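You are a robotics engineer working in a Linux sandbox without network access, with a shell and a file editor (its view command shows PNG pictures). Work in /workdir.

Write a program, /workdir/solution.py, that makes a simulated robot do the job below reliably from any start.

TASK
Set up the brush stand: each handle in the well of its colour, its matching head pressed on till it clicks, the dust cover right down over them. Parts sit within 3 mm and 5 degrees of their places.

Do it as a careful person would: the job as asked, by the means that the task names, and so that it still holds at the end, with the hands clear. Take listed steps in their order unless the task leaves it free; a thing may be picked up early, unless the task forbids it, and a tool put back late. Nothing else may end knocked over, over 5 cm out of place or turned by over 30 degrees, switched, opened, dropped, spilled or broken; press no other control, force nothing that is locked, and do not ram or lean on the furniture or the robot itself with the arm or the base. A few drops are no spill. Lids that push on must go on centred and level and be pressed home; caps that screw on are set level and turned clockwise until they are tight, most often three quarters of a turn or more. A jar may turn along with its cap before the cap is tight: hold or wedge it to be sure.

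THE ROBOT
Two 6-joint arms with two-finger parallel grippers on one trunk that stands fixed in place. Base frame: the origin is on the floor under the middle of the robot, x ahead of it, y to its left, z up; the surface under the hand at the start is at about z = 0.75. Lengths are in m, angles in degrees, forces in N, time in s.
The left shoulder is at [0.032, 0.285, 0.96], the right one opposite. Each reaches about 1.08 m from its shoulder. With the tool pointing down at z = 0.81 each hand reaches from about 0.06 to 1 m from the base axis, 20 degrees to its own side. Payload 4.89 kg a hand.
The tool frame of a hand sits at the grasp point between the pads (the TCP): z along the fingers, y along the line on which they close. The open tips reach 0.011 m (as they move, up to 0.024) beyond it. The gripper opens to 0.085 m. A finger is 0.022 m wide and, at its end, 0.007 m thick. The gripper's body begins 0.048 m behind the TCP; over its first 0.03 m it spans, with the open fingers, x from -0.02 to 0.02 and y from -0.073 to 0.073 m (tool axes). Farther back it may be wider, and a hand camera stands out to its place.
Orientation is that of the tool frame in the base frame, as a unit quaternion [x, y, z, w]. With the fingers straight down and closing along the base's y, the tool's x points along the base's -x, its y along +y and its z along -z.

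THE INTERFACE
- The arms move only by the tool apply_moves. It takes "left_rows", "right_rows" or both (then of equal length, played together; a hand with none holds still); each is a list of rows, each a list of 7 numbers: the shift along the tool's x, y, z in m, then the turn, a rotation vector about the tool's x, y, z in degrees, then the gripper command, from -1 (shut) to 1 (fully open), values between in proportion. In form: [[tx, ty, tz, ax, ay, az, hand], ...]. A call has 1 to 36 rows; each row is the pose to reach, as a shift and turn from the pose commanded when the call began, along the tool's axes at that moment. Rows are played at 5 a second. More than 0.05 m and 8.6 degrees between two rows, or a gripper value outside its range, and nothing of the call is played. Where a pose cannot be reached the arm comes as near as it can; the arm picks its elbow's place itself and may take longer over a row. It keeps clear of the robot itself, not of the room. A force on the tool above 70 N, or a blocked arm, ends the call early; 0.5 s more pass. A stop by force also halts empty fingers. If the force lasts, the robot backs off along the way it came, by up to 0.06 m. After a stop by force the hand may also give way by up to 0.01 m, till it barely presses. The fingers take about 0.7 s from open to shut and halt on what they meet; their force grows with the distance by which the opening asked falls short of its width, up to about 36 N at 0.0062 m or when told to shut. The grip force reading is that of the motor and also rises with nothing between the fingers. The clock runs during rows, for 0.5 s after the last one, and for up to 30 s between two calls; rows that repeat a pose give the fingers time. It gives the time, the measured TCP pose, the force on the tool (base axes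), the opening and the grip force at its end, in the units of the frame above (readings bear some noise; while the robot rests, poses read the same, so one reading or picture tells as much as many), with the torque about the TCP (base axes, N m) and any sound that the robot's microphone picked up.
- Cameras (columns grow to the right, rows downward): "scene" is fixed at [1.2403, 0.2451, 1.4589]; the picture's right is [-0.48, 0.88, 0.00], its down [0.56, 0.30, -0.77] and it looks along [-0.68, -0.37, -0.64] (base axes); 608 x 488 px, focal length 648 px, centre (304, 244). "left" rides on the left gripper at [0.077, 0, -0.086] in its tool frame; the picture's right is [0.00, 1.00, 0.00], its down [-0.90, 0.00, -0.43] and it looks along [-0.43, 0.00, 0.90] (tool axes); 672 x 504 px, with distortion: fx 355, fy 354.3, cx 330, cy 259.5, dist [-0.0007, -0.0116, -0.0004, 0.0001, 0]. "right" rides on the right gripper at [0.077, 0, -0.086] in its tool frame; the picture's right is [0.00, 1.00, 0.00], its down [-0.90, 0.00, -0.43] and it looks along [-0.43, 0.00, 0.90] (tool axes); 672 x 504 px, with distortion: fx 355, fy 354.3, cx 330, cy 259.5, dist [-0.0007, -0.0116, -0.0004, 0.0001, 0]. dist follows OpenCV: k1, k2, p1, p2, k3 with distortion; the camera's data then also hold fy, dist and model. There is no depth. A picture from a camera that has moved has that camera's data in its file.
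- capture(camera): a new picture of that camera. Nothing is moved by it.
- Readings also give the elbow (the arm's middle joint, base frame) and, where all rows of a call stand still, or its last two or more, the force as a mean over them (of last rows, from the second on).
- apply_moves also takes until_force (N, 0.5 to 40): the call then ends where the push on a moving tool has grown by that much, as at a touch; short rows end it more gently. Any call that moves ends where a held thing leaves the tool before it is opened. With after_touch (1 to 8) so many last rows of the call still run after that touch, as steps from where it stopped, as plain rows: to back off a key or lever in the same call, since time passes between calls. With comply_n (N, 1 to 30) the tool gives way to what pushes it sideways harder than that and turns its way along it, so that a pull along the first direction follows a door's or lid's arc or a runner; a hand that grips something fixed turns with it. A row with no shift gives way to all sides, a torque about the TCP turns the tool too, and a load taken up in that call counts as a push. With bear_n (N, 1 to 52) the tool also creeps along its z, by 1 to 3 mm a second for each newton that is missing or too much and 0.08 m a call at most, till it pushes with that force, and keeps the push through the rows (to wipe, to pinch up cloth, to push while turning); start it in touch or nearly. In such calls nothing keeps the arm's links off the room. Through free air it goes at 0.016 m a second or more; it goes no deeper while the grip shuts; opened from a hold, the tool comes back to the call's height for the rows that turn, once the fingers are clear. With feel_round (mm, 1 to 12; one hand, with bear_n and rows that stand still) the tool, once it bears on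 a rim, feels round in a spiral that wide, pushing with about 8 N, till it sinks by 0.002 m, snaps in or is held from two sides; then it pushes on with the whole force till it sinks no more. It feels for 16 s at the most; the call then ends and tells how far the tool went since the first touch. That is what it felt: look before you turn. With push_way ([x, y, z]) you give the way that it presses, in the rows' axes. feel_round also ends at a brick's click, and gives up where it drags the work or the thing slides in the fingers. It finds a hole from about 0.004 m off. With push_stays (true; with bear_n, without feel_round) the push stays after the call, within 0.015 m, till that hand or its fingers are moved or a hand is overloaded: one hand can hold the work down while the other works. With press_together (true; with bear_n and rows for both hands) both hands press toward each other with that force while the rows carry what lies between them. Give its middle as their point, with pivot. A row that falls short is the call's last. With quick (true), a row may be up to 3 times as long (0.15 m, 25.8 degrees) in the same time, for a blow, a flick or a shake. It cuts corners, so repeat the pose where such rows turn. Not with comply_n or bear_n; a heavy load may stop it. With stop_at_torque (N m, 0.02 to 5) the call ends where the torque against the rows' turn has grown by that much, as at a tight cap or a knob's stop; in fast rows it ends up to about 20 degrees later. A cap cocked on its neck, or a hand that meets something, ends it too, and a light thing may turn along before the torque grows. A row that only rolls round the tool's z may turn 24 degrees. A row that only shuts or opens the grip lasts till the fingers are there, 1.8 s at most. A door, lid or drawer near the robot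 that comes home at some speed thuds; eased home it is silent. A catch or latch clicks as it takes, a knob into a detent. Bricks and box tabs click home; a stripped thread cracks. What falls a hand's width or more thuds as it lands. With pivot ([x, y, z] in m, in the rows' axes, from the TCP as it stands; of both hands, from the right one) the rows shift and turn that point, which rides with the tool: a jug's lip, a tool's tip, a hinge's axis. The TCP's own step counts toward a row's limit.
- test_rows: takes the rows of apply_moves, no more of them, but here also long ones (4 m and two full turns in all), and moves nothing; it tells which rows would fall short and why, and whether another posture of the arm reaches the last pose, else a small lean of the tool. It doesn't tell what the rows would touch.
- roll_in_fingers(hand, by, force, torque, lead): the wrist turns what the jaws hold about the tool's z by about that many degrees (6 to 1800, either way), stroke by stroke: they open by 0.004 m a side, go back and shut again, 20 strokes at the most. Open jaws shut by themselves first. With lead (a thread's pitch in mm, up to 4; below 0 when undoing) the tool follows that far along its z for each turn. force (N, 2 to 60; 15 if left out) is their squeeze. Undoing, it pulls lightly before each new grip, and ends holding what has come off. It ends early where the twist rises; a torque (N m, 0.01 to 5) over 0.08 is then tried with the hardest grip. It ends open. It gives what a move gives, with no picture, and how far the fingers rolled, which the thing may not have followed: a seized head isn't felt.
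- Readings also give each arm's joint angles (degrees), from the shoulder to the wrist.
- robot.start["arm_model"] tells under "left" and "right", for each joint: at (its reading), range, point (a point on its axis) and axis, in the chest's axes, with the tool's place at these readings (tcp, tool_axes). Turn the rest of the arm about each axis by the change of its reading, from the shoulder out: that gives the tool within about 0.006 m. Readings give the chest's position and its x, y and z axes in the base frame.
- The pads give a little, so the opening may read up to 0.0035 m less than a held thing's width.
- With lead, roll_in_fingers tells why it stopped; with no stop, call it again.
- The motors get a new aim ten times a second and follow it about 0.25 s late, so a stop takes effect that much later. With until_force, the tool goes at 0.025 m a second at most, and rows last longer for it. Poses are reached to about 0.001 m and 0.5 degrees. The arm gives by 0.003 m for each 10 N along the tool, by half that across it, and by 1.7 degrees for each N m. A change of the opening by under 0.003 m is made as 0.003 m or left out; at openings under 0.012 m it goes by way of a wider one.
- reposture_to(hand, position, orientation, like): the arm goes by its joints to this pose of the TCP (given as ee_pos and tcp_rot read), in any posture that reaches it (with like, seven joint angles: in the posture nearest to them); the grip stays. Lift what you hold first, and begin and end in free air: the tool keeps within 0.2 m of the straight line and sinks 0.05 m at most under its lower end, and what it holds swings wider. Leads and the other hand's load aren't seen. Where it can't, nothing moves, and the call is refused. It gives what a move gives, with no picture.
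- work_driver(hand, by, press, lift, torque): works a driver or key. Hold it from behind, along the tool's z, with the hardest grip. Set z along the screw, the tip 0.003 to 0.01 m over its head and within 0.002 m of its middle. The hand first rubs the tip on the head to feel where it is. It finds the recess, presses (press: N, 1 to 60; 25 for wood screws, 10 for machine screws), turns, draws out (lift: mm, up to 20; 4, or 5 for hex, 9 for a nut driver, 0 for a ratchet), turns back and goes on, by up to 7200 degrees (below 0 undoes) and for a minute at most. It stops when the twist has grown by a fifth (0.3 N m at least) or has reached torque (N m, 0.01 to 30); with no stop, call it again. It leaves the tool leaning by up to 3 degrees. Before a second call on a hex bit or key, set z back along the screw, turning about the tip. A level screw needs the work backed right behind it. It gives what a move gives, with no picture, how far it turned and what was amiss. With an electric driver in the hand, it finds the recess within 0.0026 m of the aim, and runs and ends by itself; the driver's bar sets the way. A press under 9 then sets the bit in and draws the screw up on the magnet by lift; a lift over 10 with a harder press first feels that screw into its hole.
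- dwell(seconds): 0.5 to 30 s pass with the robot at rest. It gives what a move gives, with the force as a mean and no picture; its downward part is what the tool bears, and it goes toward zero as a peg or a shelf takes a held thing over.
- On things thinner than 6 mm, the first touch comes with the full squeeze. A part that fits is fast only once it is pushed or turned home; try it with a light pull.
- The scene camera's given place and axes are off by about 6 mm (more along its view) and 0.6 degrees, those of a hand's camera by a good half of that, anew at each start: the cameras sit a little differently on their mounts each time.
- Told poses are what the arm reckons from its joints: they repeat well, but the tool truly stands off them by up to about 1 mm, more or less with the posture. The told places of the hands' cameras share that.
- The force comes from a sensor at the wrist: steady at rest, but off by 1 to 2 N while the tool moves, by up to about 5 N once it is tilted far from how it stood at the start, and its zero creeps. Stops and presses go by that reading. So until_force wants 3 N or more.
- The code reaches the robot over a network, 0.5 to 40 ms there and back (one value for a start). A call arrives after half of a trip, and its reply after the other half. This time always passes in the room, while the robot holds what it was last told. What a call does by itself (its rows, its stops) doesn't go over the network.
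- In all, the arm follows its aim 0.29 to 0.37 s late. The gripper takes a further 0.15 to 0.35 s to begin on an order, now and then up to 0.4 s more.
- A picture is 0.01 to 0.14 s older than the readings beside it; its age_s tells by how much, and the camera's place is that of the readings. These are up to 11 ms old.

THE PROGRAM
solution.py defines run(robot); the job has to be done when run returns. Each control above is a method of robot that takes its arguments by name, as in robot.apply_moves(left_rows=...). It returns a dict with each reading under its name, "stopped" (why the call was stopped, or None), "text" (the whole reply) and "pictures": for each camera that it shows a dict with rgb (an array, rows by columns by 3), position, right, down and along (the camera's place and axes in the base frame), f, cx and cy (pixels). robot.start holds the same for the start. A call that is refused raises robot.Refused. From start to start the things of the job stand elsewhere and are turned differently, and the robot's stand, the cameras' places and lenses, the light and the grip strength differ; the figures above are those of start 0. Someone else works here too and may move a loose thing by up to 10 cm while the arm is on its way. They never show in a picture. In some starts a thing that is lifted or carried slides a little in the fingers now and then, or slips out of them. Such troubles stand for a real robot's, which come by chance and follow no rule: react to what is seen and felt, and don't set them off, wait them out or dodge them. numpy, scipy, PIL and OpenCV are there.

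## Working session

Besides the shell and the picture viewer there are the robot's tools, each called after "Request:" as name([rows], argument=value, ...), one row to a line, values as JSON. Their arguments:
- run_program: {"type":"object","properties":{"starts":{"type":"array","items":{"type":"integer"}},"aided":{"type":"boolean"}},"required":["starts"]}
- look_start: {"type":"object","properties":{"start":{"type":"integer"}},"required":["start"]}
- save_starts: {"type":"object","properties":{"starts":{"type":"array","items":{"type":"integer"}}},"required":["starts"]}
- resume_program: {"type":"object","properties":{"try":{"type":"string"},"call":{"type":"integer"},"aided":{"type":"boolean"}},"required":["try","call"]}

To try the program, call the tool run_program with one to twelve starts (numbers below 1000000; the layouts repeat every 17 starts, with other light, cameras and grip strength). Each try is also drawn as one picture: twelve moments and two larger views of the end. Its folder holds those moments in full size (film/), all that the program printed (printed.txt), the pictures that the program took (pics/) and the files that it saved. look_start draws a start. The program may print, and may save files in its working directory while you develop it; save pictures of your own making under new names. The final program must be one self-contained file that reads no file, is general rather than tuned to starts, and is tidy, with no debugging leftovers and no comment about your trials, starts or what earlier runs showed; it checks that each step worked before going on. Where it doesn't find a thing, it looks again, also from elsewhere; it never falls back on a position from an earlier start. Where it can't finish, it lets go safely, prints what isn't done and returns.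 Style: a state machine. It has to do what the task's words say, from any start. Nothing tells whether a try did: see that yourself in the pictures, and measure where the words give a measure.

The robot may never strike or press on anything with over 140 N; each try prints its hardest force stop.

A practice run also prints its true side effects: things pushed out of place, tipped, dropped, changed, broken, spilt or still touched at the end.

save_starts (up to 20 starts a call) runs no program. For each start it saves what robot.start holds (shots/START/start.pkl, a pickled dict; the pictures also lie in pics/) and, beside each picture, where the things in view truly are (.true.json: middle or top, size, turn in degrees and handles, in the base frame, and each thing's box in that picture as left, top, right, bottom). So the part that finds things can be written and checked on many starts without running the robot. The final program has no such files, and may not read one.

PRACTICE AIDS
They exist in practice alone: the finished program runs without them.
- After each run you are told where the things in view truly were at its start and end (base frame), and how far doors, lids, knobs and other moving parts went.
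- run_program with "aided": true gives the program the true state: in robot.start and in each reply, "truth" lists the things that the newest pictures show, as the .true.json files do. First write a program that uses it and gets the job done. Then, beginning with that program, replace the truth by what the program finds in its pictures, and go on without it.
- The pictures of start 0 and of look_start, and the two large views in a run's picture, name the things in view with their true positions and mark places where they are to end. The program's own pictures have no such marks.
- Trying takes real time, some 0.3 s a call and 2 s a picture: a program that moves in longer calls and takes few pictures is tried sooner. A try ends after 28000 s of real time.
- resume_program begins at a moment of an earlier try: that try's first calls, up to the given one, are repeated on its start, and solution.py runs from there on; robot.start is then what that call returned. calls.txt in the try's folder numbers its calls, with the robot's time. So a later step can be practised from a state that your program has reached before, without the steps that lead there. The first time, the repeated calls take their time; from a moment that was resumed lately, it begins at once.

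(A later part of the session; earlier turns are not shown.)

Request:
run_program(starts=[7,8,9,10,11,12], aided=true)

```text
start 7: the program ran to its end; ended at 536 s after 277 calls; force stops 0; side effects: none; picture: runs/012_start7/film.png
truly, at the start (base frame, m): brush stand middle [0.827, -0.209, 0.771], turned -91.0 degrees; brush handle middle [0.705, 0.058, 0.801], turned 91.0 degrees; brush handle middle [0.702, 0.184, 0.801], turned 91.0 degrees; brush handle middle [0.706, 0.016, 0.801], turned 91.0 degrees; brush handle middle [0.704, 0.1, 0.801], turned 91.0 degrees; brush handle middle [0.703, 0.142, 0.801], turned 91.0 degrees; dust cover middle [0.794, 0.102, 0.843], turned 91.0 degrees; powder brush head middle [0.743, -0.323, 0.788], turned 90.0 degrees; blusher brush head middle [0.782, -0.455, 0.766], turned -48.0 degrees; contour brush head middle [0.743, -0.365, 0.782], turned 90.0 degrees; blending brush head middle [0.743, -0.281, 0.781], turned 90.0 degrees; shader brush head middle [0.706, -0.392, 0.757], turned -150.0 degrees; handle board middle [0.754, 0.101, 0.765], turned -89.0 degrees; brush head board middle [0.743, -0.365, 0.758], turned -90.0 degrees
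truly, at the end (base frame, m): brush stand middle [0.827, -0.209, 0.771], turned -91.0 degrees; brush handle middle [0.828, -0.134, 0.805], turned 81.0 degrees; brush handle middle [0.828, -0.172, 0.805], turned 92.0 degrees; brush handle middle [0.828, -0.209, 0.805], turned 83.0 degrees; brush handle middle [0.827, -0.247, 0.805], turned 91.0 degrees; brush handle middle [0.825, -0.285, 0.805], turned 90.0 degrees; dust cover middle [0.794, 0.102, 0.843], turned 91.0 degrees; powder brush head middle [0.829, -0.134, 0.87], turned 90.0 degrees; blusher brush head middle [0.828, -0.172, 0.867], turned -128.0 degrees; contour brush head middle [0.828, -0.209, 0.864], turned 80.0 degrees; blending brush head middle [0.827, -0.247, 0.864], turned 150.0 degrees; shader brush head middle [0.706, -0.392, 0.757], turned -150.0 degrees; brush head board middle [0.743, -0.365, 0.758], turned -90.0 degrees
truly, parts that move: spray bottle trigger turns from 0 (shut) to 20 (open) degrees: -0 at the start, -0 to -0 on the way, -0 at the end; pencil drawer slides from 0 (shut) to 190 (open) mm: 68 at the start, 68 to 68 on the way, 68 at the end; top desk drawer slides from 0 (shut) to 343 (open) mm: 0 at the start, 0 to 0 on the way, 0 at the end
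Not in place: blue head, dust cover

start 8: the program ran to its end; ended at 483 s after 250 calls; force stops 0; side effects: none; picture: runs/012_start8/film.png
truly, at the start (base frame, m): brush stand middle [0.76, -0.023, 0.771], turned -85.0 degrees; brush handle middle [0.671, 0.202, 0.801], turned 98.0 degrees; brush handle middle [0.653, 0.327, 0.801], turned 98.0 degrees; brush handle middle [0.677, 0.161, 0.801], turned 98.0 degrees; brush handle middle [0.665, 0.244, 0.801], turned 98.0 degrees; brush handle middle [0.659, 0.285, 0.801], turned 98.0 degrees; dust cover middle [0.754, 0.257, 0.843], turned 98.0 degrees; powder brush head middle [0.666, -0.242, 0.788], turned 91.0 degrees; blusher brush head middle [0.713, -0.368, 0.767], turned 11.0 degrees; contour brush head middle [0.667, -0.284, 0.782], turned 91.0 degrees; blending brush head middle [0.665, -0.2, 0.781], turned 91.0 degrees; shader brush head middle [0.668, -0.326, 0.778], turned 91.0 degrees; handle board middle [0.715, 0.251, 0.765], turned -82.0 degrees; brush head board middle [0.667, -0.284, 0.758], turned -89.0 degrees
truly, at the end (base frame, m): brush stand middle [0.76, -0.023, 0.771], turned -85.0 degrees; brush handle middle [0.753, 0.053, 0.805], turned 86.0 degrees; brush handle middle [0.757, 0.015, 0.805], turned 106.0 degrees; brush handle middle [0.76, -0.022, 0.805], turned 86.0 degrees; brush handle middle [0.764, -0.06, 0.805], turned 94.0 degrees; brush handle middle [0.767, -0.098, 0.805], turned 95.0 degrees; dust cover middle [0.76, -0.022, 0.847], turned 95.0 degrees; powder brush head middle [0.753, 0.053, 0.87], turned 83.0 degrees; blusher brush head middle [0.757, 0.015, 0.867], turned 178.0 degrees; contour brush head middle [0.76, -0.022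, 0.865], turned 81.0 degrees; blending brush head middle [0.764, -0.06, 0.864], turned 169.0 degrees; shader brush head middle [0.767, -0.098, 0.861], turned 101.0 degrees; brush head board middle [0.667, -0.284, 0.758], turned -89.0 degrees; pencil drawer middle [0.65, -0.559, 0.691], slid to 0.068 (shut 0.0, open 0.19); handle board middle [0.715, 0.251, 0.765], turned -82.0 degrees
truly, parts that move: pencil drawer slides from 0 (shut) to 190 (open) mm: 68 at the start, 68 to 68 on the way, 68 at the end; top desk drawer slides from 0 (shut) to 343 (open) mm: 0 at the start, 0 to 0 on the way, 0 at the end
The brush stand is set up.

start 9: the program ran to its end; ended at 535 s after 283 calls; force stops 0; side effects: none; picture: runs/012_start9/film.png
truly, at the start (base frame, m): brush stand middle [0.867, -0.075, 0.771], turned 86.0 degrees; brush handle middle [0.785, 0.138, 0.801], turned 101.0 degrees; brush handle middle [0.761, 0.261, 0.801], turned 101.0 degrees; brush handle middle [0.793, 0.097, 0.801], turned 101.0 degrees; brush handle middle [0.777, 0.179, 0.801], turned 101.0 degrees; brush handle middle [0.769, 0.22, 0.801], turned 101.0 degrees; dust cover middle [0.865, 0.196, 0.843], turned 101.0 degrees; powder brush head middle [0.808, -0.276, 0.788], turned 83.0 degrees; blusher brush head middle [0.698, -0.446, 0.76], turned 21.0 degrees; contour brush head middle [0.803, -0.318, 0.782], turned 83.0 degrees; blending brush head middle [0.813, -0.235, 0.781], turned 83.0 degrees; shader brush head middle [0.798, -0.36, 0.778], turned 83.0 degrees; brush head board middle [0.803, -0.318, 0.758], turned -97.0 degrees; eyebrow pencil cap middle [0.855, -0.623, 0.755], turned 54.0 degrees; pencil drawer middle [0.75, -0.609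, 0.691], slid to 0.068 (shut 0.0, open 0.19); brush pot middle [1.015, -0.225, 0.798], turned -90.0 degrees
truly, at the end (base frame, m): brush stand middle [0.867, -0.075, 0.771], turned 86.0 degrees; brush handle middle [0.862, -0.15, 0.805], turned 81.0 degrees; brush handle middle [0.864, -0.113, 0.805], turned 100.0 degrees; brush handle middle [0.867, -0.075, 0.805], turned 74.0 degrees; brush handle middle [0.87, -0.037, 0.805], turned 66.0 degrees; brush handle middle [0.872, 0.001, 0.805], turned 64.0 degrees; dust cover middle [0.867, -0.074, 0.847], turned 86.0 degrees; powder brush head middle [0.862, -0.151, 0.87], turned 91.0 degrees; blusher brush head middle [0.865, -0.113, 0.868], turned -157.0 degrees; contour brush head middle [0.867, -0.075, 0.865], turned 73.0 degrees; blending brush head middle [0.87, -0.037, 0.864], turned 94.0 degrees; shader brush head middle [0.873, 0.001, 0.86], turned 82.0 degrees
truly, parts that move: pencil drawer slides from 0 (shut) to 190 (open) mm: 68 at the start, 68 to 68 on the way, 68 at the end; top desk drawer slides from 0 (shut) to 343 (open) mm: 0 at the start, 0 to 0 on the way, 0 at the end
The brush stand is set up.

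start 10: the program ran to its end; ended at 488 s after 253 calls; force stops 0; side effects: none; picture: runs/012_start10/film.png
truly, at the start (base frame, m): brush stand middle [0.732, -0.059, 0.771], turned -43.0 degrees; brush handle middle [0.679, 0.157, 0.801], turned 95.0 degrees; brush handle middle [0.669, 0.283, 0.801], turned 95.0 degrees; brush handle middle [0.683, 0.115, 0.801], turned 95.0 degrees; brush handle middle [0.676, 0.199, 0.801], turned 95.0 degrees; brush handle middle [0.672, 0.241, 0.801], turned 95.0 degrees; dust cover middle [0.765, 0.206, 0.843], turned 95.0 degrees; powder brush head middle [0.705, -0.294, 0.788], turned 78.0 degrees; blusher brush head middle [0.679, -0.418, 0.785], turned 78.0 degrees; contour brush head middle [0.696, -0.335, 0.782], turned 78.0 degrees; blending brush head middle [0.714, -0.253, 0.781], turned 78.0 degrees; shader brush head middle [0.688, -0.377, 0.778], turned 78.0 degrees; brush head board middle [0.696, -0.335, 0.758], turned -102.0 degrees; handle board middle [0.726, 0.203, 0.765], turned -85.0 degrees
truly, at the end (base frame, m): brush stand middle [0.732, -0.059, 0.771], turned -43.0 degrees; brush handle middle [0.677, -0.007, 0.805], turned 134.0 degrees; brush handle middle [0.704, -0.034, 0.805], turned 144.0 degrees; brush handle middle [0.732, -0.06, 0.805], turned 130.0 degrees; brush handle middle [0.76, -0.085, 0.805], turned 147.0 degrees; brush handle middle [0.787, -0.111, 0.805], turned 132.0 degrees; dust cover middle [0.733, -0.059, 0.847], turned 137.0 degrees; powder brush head middle [0.677, -0.007, 0.87], turned 140.0 degrees; blusher brush head middle [0.704, -0.034, 0.867], turned 106.0 degrees; contour brush head middle [0.733, -0.059, 0.865], turned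 117.0 degrees; blending brush head middle [0.759, -0.086, 0.864], turned 155.0 degrees; shader brush head middle [0.787, -0.111, 0.861], turned 145.0 degrees; brush head board middle [0.696, -0.335, 0.758], turned -102.0 degrees; pencil drawer middle [0.65, -0.609, 0.691], slid to 0.068 (shut 0.0, open 0.19); eyebrow pencil cap middle [0.755, -0.623, 0.755], turned 54.0 degrees
truly, parts that move: spray bottle trigger turns from 0 (shut) to 20 (open) degrees: -0 at the start, -0 to -0 on the way, -0 at the end; pencil drawer slides from 0 (shut) to 190 (open) mm: 68 at the start, 68 to 68 on the way, 68 at the end; top desk drawer slides from 0 (shut) to 343 (open) mm: 0 at the start, 0 to 0 on the way, 0 at the end
The brush stand is set up.

start 11: the program ran to its end; ended at 579 s after 290 calls; force stops 0; side effects: none; picture: runs/012_start11/film.png
truly, at the start (base frame, m): brush stand middle [0.865, -0.017, 0.771], turned 107.0 degrees; brush handle middle [0.742, 0.23, 0.801], turned 89.0 degrees; brush handle middle [0.743, 0.356, 0.801], turned 89.0 degrees; brush handle middle [0.741, 0.188, 0.801], turned 89.0 degrees; brush handle middle [0.742, 0.272, 0.801], turned 89.0 degrees; brush handle middle [0.743, 0.314, 0.801], turned 89.0 degrees; dust cover middle [0.832, 0.271, 0.843], turned 89.0 degrees; powder brush head middle [0.734, -0.277, 0.762], turned -94.0 degrees; blusher brush head middle [0.747, -0.422, 0.76], turned 29.0 degrees; contour brush head middle [0.809, -0.3, 0.782], turned 105.0 degrees; blending brush head middle [0.826, -0.201, 0.757], turned 20.0 degrees; shader brush head middle [0.775, -0.365, 0.757], turned 81.0 degrees; handle board middle [0.792, 0.272, 0.765], turned -91.0 degrees; brush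 head board middle [0.809, -0.3, 0.758], turned -75.0 degrees
truly, at the end (base frame, m): brush stand middle [0.865, -0.017, 0.771], turned 107.0 degrees; brush handle middle [0.886, -0.091, 0.805], turned 95.0 degrees; brush handle middle [0.876, -0.054, 0.805], turned 58.0 degrees; brush handle middle [0.865, -0.017, 0.805], turned 98.0 degrees; brush handle middle [0.854, 0.019, 0.805], turned 67.0 degrees; brush handle middle [0.843, 0.056, 0.805], turned 82.0 degrees; dust cover middle [0.865, -0.017, 0.847], turned 107.0 degrees; powder brush head middle [0.886, -0.09, 0.87], turned -134.0 degrees; blusher brush head middle [0.876, -0.054, 0.867], turned -55.0 degrees; contour brush head middle [0.865, -0.017, 0.864], turned 124.0 degrees; blending brush head middle [0.854, 0.019, 0.863], turned 173.0 degrees; shader brush head middle [0.843, 0.056, 0.86], turned 40.0 degrees
truly, parts that move: top desk drawer slides from 0 (shut) to 343 (open) mm: 0 at the start, 0 to 0 on the way, 0 at the end; pencil drawer slides from 0 (shut) to 190 (open) mm: 68 at the start, 68 to 68 on the way, 68 at the end
The brush stand is set up.

start 12: the program ran to its end; ended at 545 s after 271 calls; force stops 0; side effects: none; picture: runs/012_start12/film.png
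truly, at the start (base frame, m): brush stand middle [0.89, -0.021, 0.771], turned -91.0 degrees; brush handle middle [0.843, 0.227, 0.801], turned 86.0 degrees; brush handle middle [0.852, 0.353, 0.801], turned 86.0 degrees; brush handle middle [0.84, 0.186, 0.801], turned 86.0 degrees; brush handle middle [0.846, 0.269, 0.801], turned 86.0 degrees; brush handle middle [0.849, 0.311, 0.801], turned 86.0 degrees; dust cover middle [0.936, 0.263, 0.843], turned 86.0 degrees; powder brush head middle [0.859, -0.224, 0.788], turned 98.0 degrees; blusher brush head middle [0.827, -0.342, 0.766], turned -143.0 degrees; contour brush head middle [0.865, -0.266, 0.782], turned 98.0 degrees; blending brush head middle [0.853, -0.183, 0.781], turned 98.0 degrees; shader brush head middle [0.871, -0.308, 0.778], turned 98.0 degrees; brush head board middle [0.865, -0.266, 0.758], turned -82.0 degrees; pencil drawer middle [0.8, -0.559, 0.691], slid to 0.068 (shut 0.0, open 0.19); eyebrow pencil cap middle [0.905, -0.573, 0.755], turned 54.0 degrees
truly, at the end (base frame, m): brush stand middle [0.89, -0.021, 0.771], turned -91.0 degrees; brush handle middle [0.891, 0.056, 0.805], turned 58.0 degrees; brush handle middle [0.891, 0.017, 0.805], turned 87.0 degrees; brush handle middle [0.89, -0.021, 0.805], turned 60.0 degrees; brush handle middle [0.89, -0.059, 0.805], turned 77.0 degrees; brush handle middle [0.889, -0.096, 0.805], turned 84.0 degrees; dust cover middle [0.89, -0.022, 0.847], turned 89.0 degrees; powder brush head middle [0.891, 0.056, 0.87], turned 85.0 degrees; blusher brush head middle [0.891, 0.017, 0.867], turned -160.0 degrees; contour brush head middle [0.89, -0.021, 0.864], turned 72.0 degrees; blending brush head middle [0.889, -0.059, 0.864],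 turned 138.0 degrees; shader brush head middle [0.888, -0.097, 0.861], turned -153.0 degrees
truly, parts that move: pencil drawer slides from 0 (shut) to 190 (open) mm: 68 at the start, 68 to 68 on the way, 68 at the end; top desk drawer slides from 0 (shut) to 343 (open) mm: 0 at the start, 0 to 0 on the way, 0 at the end
The brush stand is set up.
```

```bash
cd /workdir; python3 dev/brief.py 012 16
```

```text
== 012_start10 end calls 253 pics 83 t=488 real 682 cpu 26
[119] t=224 put_in teal handle r
  [124] touch 5.0: stop off seat [-0.9 -1.4  1.3] F [-0.8  0.5  0.7] w 12.8
[161] t=302 put_in yellow head r
  [166] touch 6.0: stop off seat [-0.8 -1.1  9. ] F [-1.   0.1  1.5] w 14.1
  [169] touch 6.0: stop off seat [1.  1.5 9.6] F [-0.8  0.   0.9] w 14.1
  [172] touch 6.0: stop off seat [-1.9  0.   6.5] F [-1.   0.3  1.4] w 14.1
== 012_start11 end calls 290 pics 95 t=579 real 780 cpu 34
[0] t=0 overview  r
  saw dust cover err [  9.    8.  -14.6] tilt 0/0 yaw 89.8/89.0
[67] t=120 put_in pink handle r
  [72] touch 5.0: stop off seat [-0.6 -0.6  0.5] F [2.4 0.2 1. ] w 12.8
[179] t=349 put_in pink head r
  [184] touch 6.0: stop off seat [-1.6 -1.   6.7] F [2.  0.  1.4] w 14.4
[199] t=388 lay_down blue head r
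  [201] touch 4.0: stop off seat [-81.2 -61.  -82. ] F [-0.3 -0.1 -0.6] w 14.0
[237] t=468 lay_down yellow head r
  [239] touch 4.0: stop off seat [-72.8 -41.2 -81.4] F [ 0.2  0.2 -0.1] w 47.2
== 012_start12 end calls 271 pics 93 t=546 real 726 cpu 30
[26] t=43 survey  l
  saw dust cover err [-16.3  -4.7  -0.7] tilt 0/0 yaw 76.0/86.0
[131] t=253 take blue head r
  [133] !! Trouble: the blue head has been moved
[214] t=428 carry blue head r
  [215] TRUE in hand: tool [ 54.9 -52.9   2.4] world [-29.9 -53.  -46.1] tilt 95 (thought 0)
  [215] !! Trouble: the blue head slipped out of the fingers
== 012_start7 end calls 277 pics 103 t=536 real 741 cpu 36
[0] t=0 overview  r
  stand change [-0.2 10.7  0.6] 1.01 err [-2.2  0.3  7.9] 0.5
[198] t=392 lay_down teal head r
  [200] touch 4.0: stop off seat [-106.1  -42.1  -80.9] F [0.9 1.2 1.1] w 14.1
[217] t=433 put_in teal head r
  [222] !! Trouble: no way to take the blue head
[222] t=447 survey blue head r
  [228] !! Trouble: no way to take the blue head
[228] t=456 survey blue head r
  [234] !! Trouble: no way to take the blue head
[234] t=465 survey blue head r
  [240] !! Trouble: no way to take the blue head
[240] t=475 survey blue head r
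  [246] !! Trouble: no way to take the blue head
[246] t=485 survey blue head r
  [252] !! Trouble: no way to take the blue head
... 8 more
== 012_start8 end calls 250 pics 85 t=483 real 663 cpu 27
[0] t=0 overview  r
  saw dust cover err [ 15.9   2.8 -14.2] tilt 0/0 yaw 97.8/98.0
[105] t=191 put_in blue handle r
  [110] touch 5.0: stop off seat [-0.5 -0.2  0.8] F [3.1 1.4 1.6] w 12.8
[238] t=457 carry dust cover r
  [239] TRUE in hand: tool [3.1 0.7 4.5] world [-0.2  0.7 -5.5] tilt 0 (thought 0) yaw 0.7
== 012_start9 end calls 283 pics 83 t=535 real 778 cpu 27
[232] t=452 put_in dust cover r
  [237] touch 4.0: stop off seat [-2.2  0.1 30.1] F [-2.1 -1.9 -2.3] w 24.0
  [240] touch 4.0: stop off seat [ 2.3  0.6 30.1] F [-1.4 -1.5 -2.2] w 24.0
  [243] touch 4.0: stop off seat [-0.9  2.6 29.3] F [-1.7 -1.2 -2.3] w 24.0
  [246] touch 4.0: stop off seat [-1.4 -2.4 30.4] F [-1.5 -2.1 -1.6] w 24.0
  [249] touch 4.0: stop off seat [ 1.6  2.4 30.1] F [-1.5 -1.3 -2.7] w 24.0
  [252] touch 4.0: stop off seat [ 1.3 -2.8 30.1] F [-1.8 -1.6 -2.2] w 24.0
  [255] touch 4.0: stop off seat [-5.   0.2 30.2] F [-1.3 -1.1 -2. ] w 24.0
  [258] touch 4.0: stop off seat [ 4.8 -0.3 29.9] F [-1.8 -1.  -2.3] w 24.0
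  [261] touch 4.0: stop off seat [-3.6  2.9 30.2] F [-1.8 -1.1 -2. ] w 24.0
  [264] touch 4.0: stop off seat [-4.4 -2.  30.4] F [-1.6 -1.4 -2.4] w 24.0
  [267] touch 4.0: stop off seat [ 4.4  2.2 30. ] F [-1.8 -1.4 -2.5] w 24.0
  [270] touch 4.0: stop off seat [ 3.9 -2.5 30.5] F [-1.4 -1.1 -2. ] w 24.0
  [271] !! Trouble: the dust cover does not go in
```

```bash
cd /workdir; ls dev; wc -l dev/p*.py; ls runs 2>/dev/null | tail -30
```

```text
base.py
brief.py
build.py
collect.py
colours.py
dev_tail.py
ed.py
exp1.py
exp2.py
explore1.py
kin_test.py
lib.py
p10_head.py
p20_robot.py
p30_vision.py
p35_stand.py
p40_rods.py
p45_boxes.py
p50_room.py
p60_arm.py
p70_plan.py
p80_job.py
t2.py
t_cal.py
t_cover.py
t_false.py
t_handles.py
t_place.py
t_plan.py
t_plan2.py
t_rods.py
t_stand.py
tools.py
  133 dev/p10_head.py
   96 dev/p20_robot.py
  153 dev/p30_vision.py
  124 dev/p35_stand.py
  224 dev/p40_rods.py
  161 dev/p45_boxes.py
  141 dev/p50_room.py
  212 dev/p60_arm.py
  179 dev/p70_plan.py
  389 dev/p80_job.py
 1812 total
002_start1
004_start0
004_start11
004_start16
004_start2
004_start6
004_start8
005_start0
006_start0
007_start0
008_start0
009_start0
010_start0
010_start1
010_start2
010_start3
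011_start2
011_start3
011_start4
011_start5
011_start6
011_start7
012_start10
012_start11
012_start12
012_start7
012_start8
012_start9
```

```bash
cd /workdir/dev; cat p10_head.py p20_robot.py p30_vision.py
```

```text
"""Set up the brush stand: handles into their wells, heads onto the handles, the cover over them."""
import itertools
from collections import Counter, namedtuple
from dataclasses import dataclass, replace
from functools import lru_cache

import cv2
import numpy as np
from scipy.optimize import least_squares, linear_sum_assignment
from scipy.spatial.transform import Rotation as Rot

UP = np.array([0.0, 0.0, 1.0])
TABLE_Z = 0.75

# Colours of the things of the job. Yellow is wide enough to take in gold, which it resembles in warm light.
Tint = namedtuple("Tint", "hue width saturation edge_hue")
TINTS = {"blue": Tint(222, 19, 0.3, 222), "yellow": Tint(48, 19, 0.36, 48), "purple": Tint(268, 20, 0.28, 268),
         "teal": Tint(178, 22, 0.3, 182), "pink": Tint(332, 27, 0.13, 310), "gold": Tint(35, 9, 0.36, 39)}
COLOURS = ("blue", "yellow", "purple", "teal", "pink")

# Their sizes, in m.
STAND_HEIGHT, WELL_PITCH, WELL_DEPTH, RING_RADIUS = 0.042, 0.038, 0.030, 0.0134
BLOCK_SIZE, FLANGE_SIZE = (0.196, 0.052), (0.214, 0.070)
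BOARD_SIZE, BOARD_FLOOR, BOARD_RIM, PEG_TOP, PEG_PITCH = (0.220, 0.060), 0.008, 0.0105, 0.016, 0.042
HANDLE_BOARD_SIZE, CUPS_AHEAD = (0.235, 0.170), 0.051
COVER_SIZE, COVER_HEIGHT, KNOB_RADIUS, KNOB_HEIGHT = (0.204, 0.060), 0.148, 0.012, 0.022


@dataclass(frozen=True)
class Shape:
    """A turned part: a coloured body, then a gold piece, then (on a head) the bristles."""
    kind: str
    colour: str
    radius: float
    body_end: float
    gold_end: float
    gold_radius: float
    length: float
    tuft_radius: float = 0.0

    def __str__(self):
        return "dust cover" if self.kind == "cover" else f"{self.colour} {self.kind}"


HANDLES = {colour: Shape("handle", colour, 0.0064, 0.0775, 0.0867, 0.004, 0.087) for colour in COLOURS}
HEADS = {colour: Shape("head", colour, 0.007, 0.018, 0.0285, ferrule, length, tuft)
         for colour, ferrule, length, tuft in [
             ("blue", 0.0053, 0.041, 0.0052), ("yellow", 0.007, 0.047, 0.0075), ("purple", 0.0078, 0.049, 0.0105),
             ("teal", 0.0082, 0.055, 0.0125), ("pink", 0.0082, 0.060, 0.0155)]}
KNOB = Shape("cover", "gold", KNOB_RADIUS, KNOB_HEIGHT, KNOB_HEIGHT, KNOB_RADIUS, KNOB_HEIGHT)


# ---------------------------------------------------------------- geometry

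def unit(v):
    v = np.asarray(v, float)
    return v / np.maximum(np.linalg.norm(v, axis=-1, keepdims=True), 1e-12)


def dot(a, b):
    return np.sum(a * b, axis=-1, keepdims=True)


def heading(degrees):
    angle = np.radians(degrees)
    return np.stack([np.cos(angle), np.sin(angle), np.zeros_like(angle)], axis=-1)


def azimuth(v):
    return float(np.degrees(np.arctan2(v[1], v[0])))


def wrap(degrees, period=360.0):
    return (degrees + period / 2) % period - period / 2


def angle_between(a, b):
    return float(np.degrees(np.arccos(np.clip(unit(a) @ unit(b), -1, 1))))


def turn(axis, degrees):
    return Rot.from_rotvec(unit(axis) * np.radians(degrees)).as_matrix()


def frame_along(axis):
    """Axes whose third is the given one and whose first points as far down as it can."""
    side = unit(np.cross(UP, axis)) if abs(axis[2]) < 0.999 else unit(np.cross(axis, [1.0, 0.0, 0.0]))
    return np.column_stack([np.cross(side, axis), side, axis])


@dataclass
class Rod:
    """A handle or a head in space: the middle of its lower end and the way from there to its tip."""
    shape: Shape
    base: np.ndarray
    axis: np.ndarray

    def at(self, s):
        return self.base + np.multiply.outer(s, self.axis)

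    @property
    def upright(self):
        return self.axis[2] > 0.9

    def carried(self, position, rotation):
        """From a tool's axes into the base frame."""
        return Rod(self.shape, position + rotation @ self.base, rotation @ self.axis)

    def relative(self, position, rotation):
        """From the base frame into a tool's axes."""
        return Rod(self.shape, rotation.T @ (self.base - position), rotation.T @ self.axis)


@dataclass
class Slab:
    """Something oblong that stands level: the middle of its top and the way of its long side."""
    centre: np.ndarray
    yaw: float

    def at(self, along, across=0.0, up=0.0):
        return (self.centre + np.multiply.outer(along, heading(self.yaw))
                + np.multiply.outer(across, heading(self.yaw + 90)) + np.multiply.outer(up, UP))


@dataclass
class Stand(Slab):
    colours: tuple = ()

    def wells(self):
        return self.at(WELL_PITCH * np.arange(-2, 3))

    def well(self, colour):
        return self.wells()[self.colours.index(colour)]


# ---------------------------------------------------------------- the robot's build

ARM_BASE = np.array([0.06, -0.42, 0.96])
MIRROR = {"right": np.array([1.0, 1.0, 1.0]), "left": np.array([1.0, -1.0, 1.0])}
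UPPER_ARM, FOREARM, WRIST_OFFSET, WRIST_LINK, TOOL_LENGTH = 0.425, 0.392, 0.134, 0.1, 0.242
FULL_OPENING, PAD_WIDTH = 0.085, 0.022
ARM_RADII = np.array([0.062, 0.062, 0.095, 0.075, 0.07, 0.07])
CAMERA_PLACE, CAMERA_LEAN = np.array([0.077, 0.0, -0.086]), 25.5

Posture = namedtuple("Posture", "wrist_angles strain balls")


def tool_rotation(yaw, pitch):
    """The tool pointing down, its fingers leaning ahead by pitch (the camera behind them), turned by yaw."""
    ahead, angle = heading(yaw), np.radians(pitch)
    z = ahead * np.sin(angle) - UP * np.cos(angle)
    y = np.cross(UP, ahead)
    return np.column_stack([np.cross(y, z), y, z])


def posture(hand, positions, rotations):
    """How the arm stands at tool poses: angles that give the tool's turn, its strain and balls on its links.

    The strain grows as the arm nears its limits and is infinite beyond them."""
    mirror = MIRROR[hand]
    x, z = rotations[..., 0] * mirror, rotations[..., 2] * mirror
    wrist = positions * mirror - TOOL_LENGTH * z - ARM_BASE
    distance = np.maximum(np.hypot(wrist[..., 0], wrist[..., 1]), 0.2)
    pan = np.degrees(np.arctan2(wrist[..., 1], wrist[..., 0]) - np.arcsin(WRIST_OFFSET / distance))
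    ahead, side = heading(pan), heading(pan + 90)
    lean, swing = np.arctan2(dot(z, ahead), -z[..., 2:]), np.arccos(np.clip(dot(z, side), -1, 1))
    spur = ahead * np.cos(lean) + UP * np.sin(lean)
    roll = np.arctan2(-dot(x, np.cross(z, spur)), -dot(x, spur))
    corner = wrist - WRIST_LINK * spur
    out, high = dot(corner, ahead), corner[..., 2:]
    bend = np.arccos(np.clip((out ** 2 + high ** 2 - UPPER_ARM ** 2 - FOREARM ** 2) / (2 * UPPER_ARM * FOREARM), -1, 1))
    shoulder = np.arctan2(out, high) - np.arctan2(FOREARM * np.sin(bend), UPPER_ARM + FOREARM * np.cos(bend))
    elbow = UPPER_ARM * (ahead * np.sin(shoulder) + UP * np.cos(shoulder))
    forearm_end = corner - WRIST_OFFSET * side
    balls = [wrist, corner] + [forearm_end + part * (elbow - forearm_end) for part in (0, 0.17, 0.34, 0.5)]
    lean, swing, roll, bend, shoulder = (np.degrees(angle[..., 0]) for angle in (lean, swing, roll, bend, shoulder))
    margins = np.stack([(bend - 14) / 32, (150 - bend) / 15, (170 - np.abs(roll)) / 8,
                        (70 - np.abs(swing - 90)) / 15, (shoulder + bend + lean - 15) / 15]).min(axis=0)
    strain = np.where(margins > 0, (1 - np.clip(margins, 0, 1)) ** 2, np.inf)
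    return Posture(np.stack([pan, lean, swing, roll], axis=-1), strain, (np.stack(balls, axis=-2) + ARM_BASE) * mirror)


def rotations_from(hand, wrist_angles):
    """The tool's turn at the angles that posture() gives."""
    pan = wrist_angles[..., 0]
    lean, swing, roll = (np.radians(wrist_angles[..., k:k + 1]) for k in (1, 2, 3))
    ahead, side = heading(pan), heading(pan + 90)
    z = side * np.cos(swing) + np.sin(swing) * (ahead * np.sin(lean) - UP * np.cos(lean))
    spur = ahead * np.cos(lean) + UP * np.sin(lean)
    x, z = -(spur * np.cos(roll) + np.cross(z, spur) * np.sin(roll)) * MIRROR[hand], z * MIRROR[hand]
    return np.stack([x, np.cross(z, x), z], axis=-1)


def tip_depth(opening):
    """How far the fingertips reach beyond the TCP."""
    return 0.024 - 0.013 * (opening / FULL_OPENING) ** 2.5


def finger_boxes(opening):
    """Pad, fingertip, finger and link of each side as boxes (two opposite corners) in the tool frame."""
    half, tip = opening / 2, tip_depth(opening)
    one = np.array([((-0.011, half, tip - 0.038), (0.011, half + 0.0075, tip)),
                    ((-0.007, half, tip - 0.038), (0.007, half + 0.014, tip - 0.007)),
                    ((-0.014, half + 0.002, tip - 0.059), (0.014, half + 0.030, tip - 0.038)),
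                    ((-0.020, 0.010, -0.085), (0.020, max(0.066, half + 0.032), tip - 0.064))])
    return np.concatenate([one, one * [1, -1, 1]])


def box_points(box, spacing):
    """Points on the faces of a box, at most the spacing apart."""
    counts = np.ceil(np.abs(np.subtract(*box)) / spacing).astype(int) + 1
    steps = np.array(list(itertools.product(*[np.linspace(0, 1, n) for n in counts])))
    return box[0] + steps[np.any(steps % 1 == 0, axis=1)] * np.subtract(box[1], box[0])


def finger_corners(opening):
    return [box_points(box, 1.0) for box in finger_boxes(opening)]


@lru_cache(maxsize=None)
def hand_balls(opening):
    """The hand as balls in the tool frame (x, y, z, radius); those far from the fingertips include a margin."""
    parts = [(box_points(box, spacing), margin) for box, (spacing, margin) in
             zip(finger_boxes(opening), [(0.0056, 0.0), (0.0048, 0.0), (0.011, 0.002), (0.021, 0.006)] * 2)]
    parts.append((box_points(np.array([(-0.056, -0.02, -0.124), (-0.031, 0.02, -0.085)]), 0.021), 0.006))
    camera = [(0.067, -0.098), (0.089, -0.087), (0.1, -0.108), (0.078, -0.119), (0.058, -0.125), (0.045, -0.11)]
    parts.append((np.array([(x, y, z) for x, z in camera for y in (-0.013, 0.013)]), 0.007))
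    parts.append((np.outer([-0.115, -0.14, -0.17, -0.2], UP), 0.046))
    return np.concatenate([np.column_stack([points, np.full(len(points), radius)]) for points, radius in parts])


# ---------------------------------------------------------------- pictures

class Camera:
    """A hand camera: its mount in the tool frame and its white balance."""

    def __init__(self, picture, position, rotation):
        axes = np.stack([picture["right"], picture["down"], picture["along"]], axis=1)
        self.told_place = rotation.T @ (picture["position"] - position)
        self.told_axes = rotation.T @ axes
        self.correction = np.zeros(6)
        self.gain = np.ones(3, np.float32)

    def mount(self):
        tilt = Rot.from_rotvec(self.correction[3:]).as_matrix()
        return self.told_place + self.correction[:3], tilt @ self.told_axes


class View:
    """A picture together with the tool pose that it was taken from."""

    def __init__(self, picture, camera, position, rotation, opening):
        self.camera, self.position, self.rotation, self.opening = camera, position, rotation, opening
        self.rgb = picture["rgb"]
        self.focal = np.array([picture["f"], picture.get("fy", picture["f"])], float)
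        self.centre = np.array([picture["cx"], picture["cy"]], float)
        self.dist = np.array(picture.get("dist", np.zeros(5)), float)
        self.maps = {}
        self.place_camera()

    def place_camera(self):
        place, axes = self.camera.mount()
        self.eye, self.axes = self.position + self.rotation @ place, self.rotation @ axes

    def project(self, points):
        local = (np.asarray(points, float) - self.eye) @ self.axes
        depth = np.maximum(local[..., 2], 1e-3)
        x, y = np.clip(local[..., 0] / depth, -1.5, 1.5), np.clip(local[..., 1] / depth, -1.5, 1.5)
        k1, k2, p1, p2, k3 = self.dist
        r2 = x * x + y * y
        radial = 1 + r2 * (k1 + r2 * (k2 + r2 * k3))
        bent = np.stack([x * radial + 2 * p1 * x * y + p2 * (r2 + 2 * x * x),
                         y * radial + p1 * (r2 + 2 * y * y) + 2 * p2 * x * y], axis=-1)
        return bent * self.focal + self.centre

    def rays(self, pixels):
        bent = (np.asarray(pixels, float).reshape(-1, 1, 2) - self.centre) / self.focal
        flat = cv2.undistortPoints(bent, np.eye(3), self.dist).reshape(-1, 2)
        return unit(np.column_stack([flat, np.ones(len(flat))]) @ self.axes.T)

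    def at_height(self, pixels, z):
        rays = self.rays(pixels)
        return self.eye + rays * ((z - self.eye[2]) / np.minimum(rays[:, 2], -1e-3))[:, None]

    def cached(self, name, make):
        if name not in self.maps:
            self.maps[name] = np.asarray(make(), np.float32)
        return self.maps[name]

    def balanced(self):
        return self.cached("rgb", lambda: cv2.GaussianBlur(self.rgb * self.camera.gain / 255, (0, 0), 0.7))

    def hsv(self):
        return cv2.split(self.cached("hsv", lambda: cv2.cvtColor(self.balanced(), cv2.COLOR_RGB2HSV)))

    def strength(self, colour):
        """Each pixel's chroma in the colour's direction; being linear, it has its edges in their true places."""
        weights = np.cos(np.radians(TINTS[colour].edge_hue - np.array([0, 120, 240], np.float32)))
        return self.cached(("strength", colour), lambda: self.balanced() @ weights)

    def mask(self, colour):
        """From 0 to 1: whether each pixel is of the colour."""
        def make():
            tint, (hue, sat, val) = TINTS[colour], self.hsv()
            return (np.exp(-(wrap(hue - tint.hue) / tint.width) ** 4)
                    * ramp(sat, tint.saturation, 1.4 * tint.saturation) * ramp(sat * val, 0.035, 0.07))
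        return self.cached(("mask", colour), make)

    def free(self):
        """1 where the camera's own fingers do not hide the room."""
        def make():
            free = np.zeros(self.rgb.shape[:2], np.uint8)
            free[4:-4, 4:-4] = 1
            for corners in finger_corners(self.opening):
                outline = cv2.convexHull(self.project(self.position + corners @ self.rotation.T).astype(np.int32))
                cv2.fillConvexPoly(free, outline, 0)
            return free
        return self.cached("free", make)

    def blobs(self, colour, least_area):
        count, _, stats, centres = cv2.connectedComponentsWithStats((self.mask(colour) > 0.5).astype(np.uint8))
        return [(centres[k], stats[k, cv2.CC_STAT_AREA]) for k in range(1, count)
                if stats[k, cv2.CC_STAT_AREA] >= least_area]


def ramp(x, low, high):
    return np.clip((x - low) / (high - low), 0, 1)


def sample(image, pixels):
    """The image's values at pixels (any shape), 0 outside."""
    flat = np.asarray(pixels, np.float32).reshape(-1, 2)
    padded = np.concatenate([flat, np.zeros((-len(flat) % 512, 2), np.float32)]).reshape(-1, 512, 2)
    values = cv2.remap(image, padded, None, cv2.INTER_LINEAR, borderMode=cv2.BORDER_CONSTANT)
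    return values.reshape(-1, *image.shape[2:])[:len(flat)].reshape(np.shape(pixels)[:-1] + image.shape[2:])


def outline_normals(view, points, tangents, outward):
    """Pixels of points on an outline and its normals there, turned to the side of the outward ways."""
    pixels = view.project(points)
    along = view.project(points + 1e-4 * tangents) - pixels
    normals = unit(np.stack([along[:, 1], -along[:, 0]], axis=1))
    return pixels, normals * np.sign(dot(normals, view.project(points + 1e-4 * outward) - pixels))


def find_edges(image, pixels, normals, reach):
    """Along each outward normal: the pixel where the image falls most steeply, and that fall."""
    steps = np.arange(-reach - 1.5, reach + 1.51, 0.5)
    profile = sample(image, pixels[:, None] + normals[:, None] * steps[:, None])
    fall = profile[:, :-4] - profile[:, 4:]
    best = np.argmax(fall[:, 1:-1], axis=1) + 1
    rows = np.arange(len(best))
    a, b, c = fall[rows, best - 1], fall[rows, best], fall[rows, best + 1]
    shift = np.clip(0.5 * (a - c) / np.minimum(a - 2 * b + c, -1e-6), -0.5, 0.5)
    edges = pixels + normals * (steps[best + 2] + 0.5 * shift)[:, None]
    return edges, np.where((b >= a) & (b >= c), b, 0.0)


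class Plan:
    """A level plane around a point as a grid, to search pictures for flat patterns of known size."""
    STEP = 0.002

    def __init__(self, middle, half_width):
        ticks = np.arange(-half_width, half_width, self.STEP)
        x, y = np.meshgrid(ticks, ticks)
        self.points = np.stack([x, y, np.zeros_like(x)], axis=-1) + middle

    def of(self, view, image):
        return sample(image, view.project(self.points))

    def best(self, image, offsets, weights, yaws):
        """Where and how turned the weighted sum of the image at the offsets (along, across) is greatest."""
        pad = int(np.abs(offsets).max() * 1.5 / self.STEP) + 2
        padded, size = np.pad(image, pad), len(image)
        found = (-np.inf, None, None)
        for yaw in yaws:
            shifts = np.round(offsets @ np.stack([heading(yaw), heading(yaw + 90)]) / self.STEP).astype(int) + pad
            total = sum(w * padded[y:y + size, x:x + size] for (x, y, _), w in zip(shifts, weights))
            row, column = np.unravel_index(np.argmax(total), total.shape)
            if total[row, column] > found[0]:
                found = (float(total[row, column]), self.points[row, column].copy(), float(yaw))
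        return found
```

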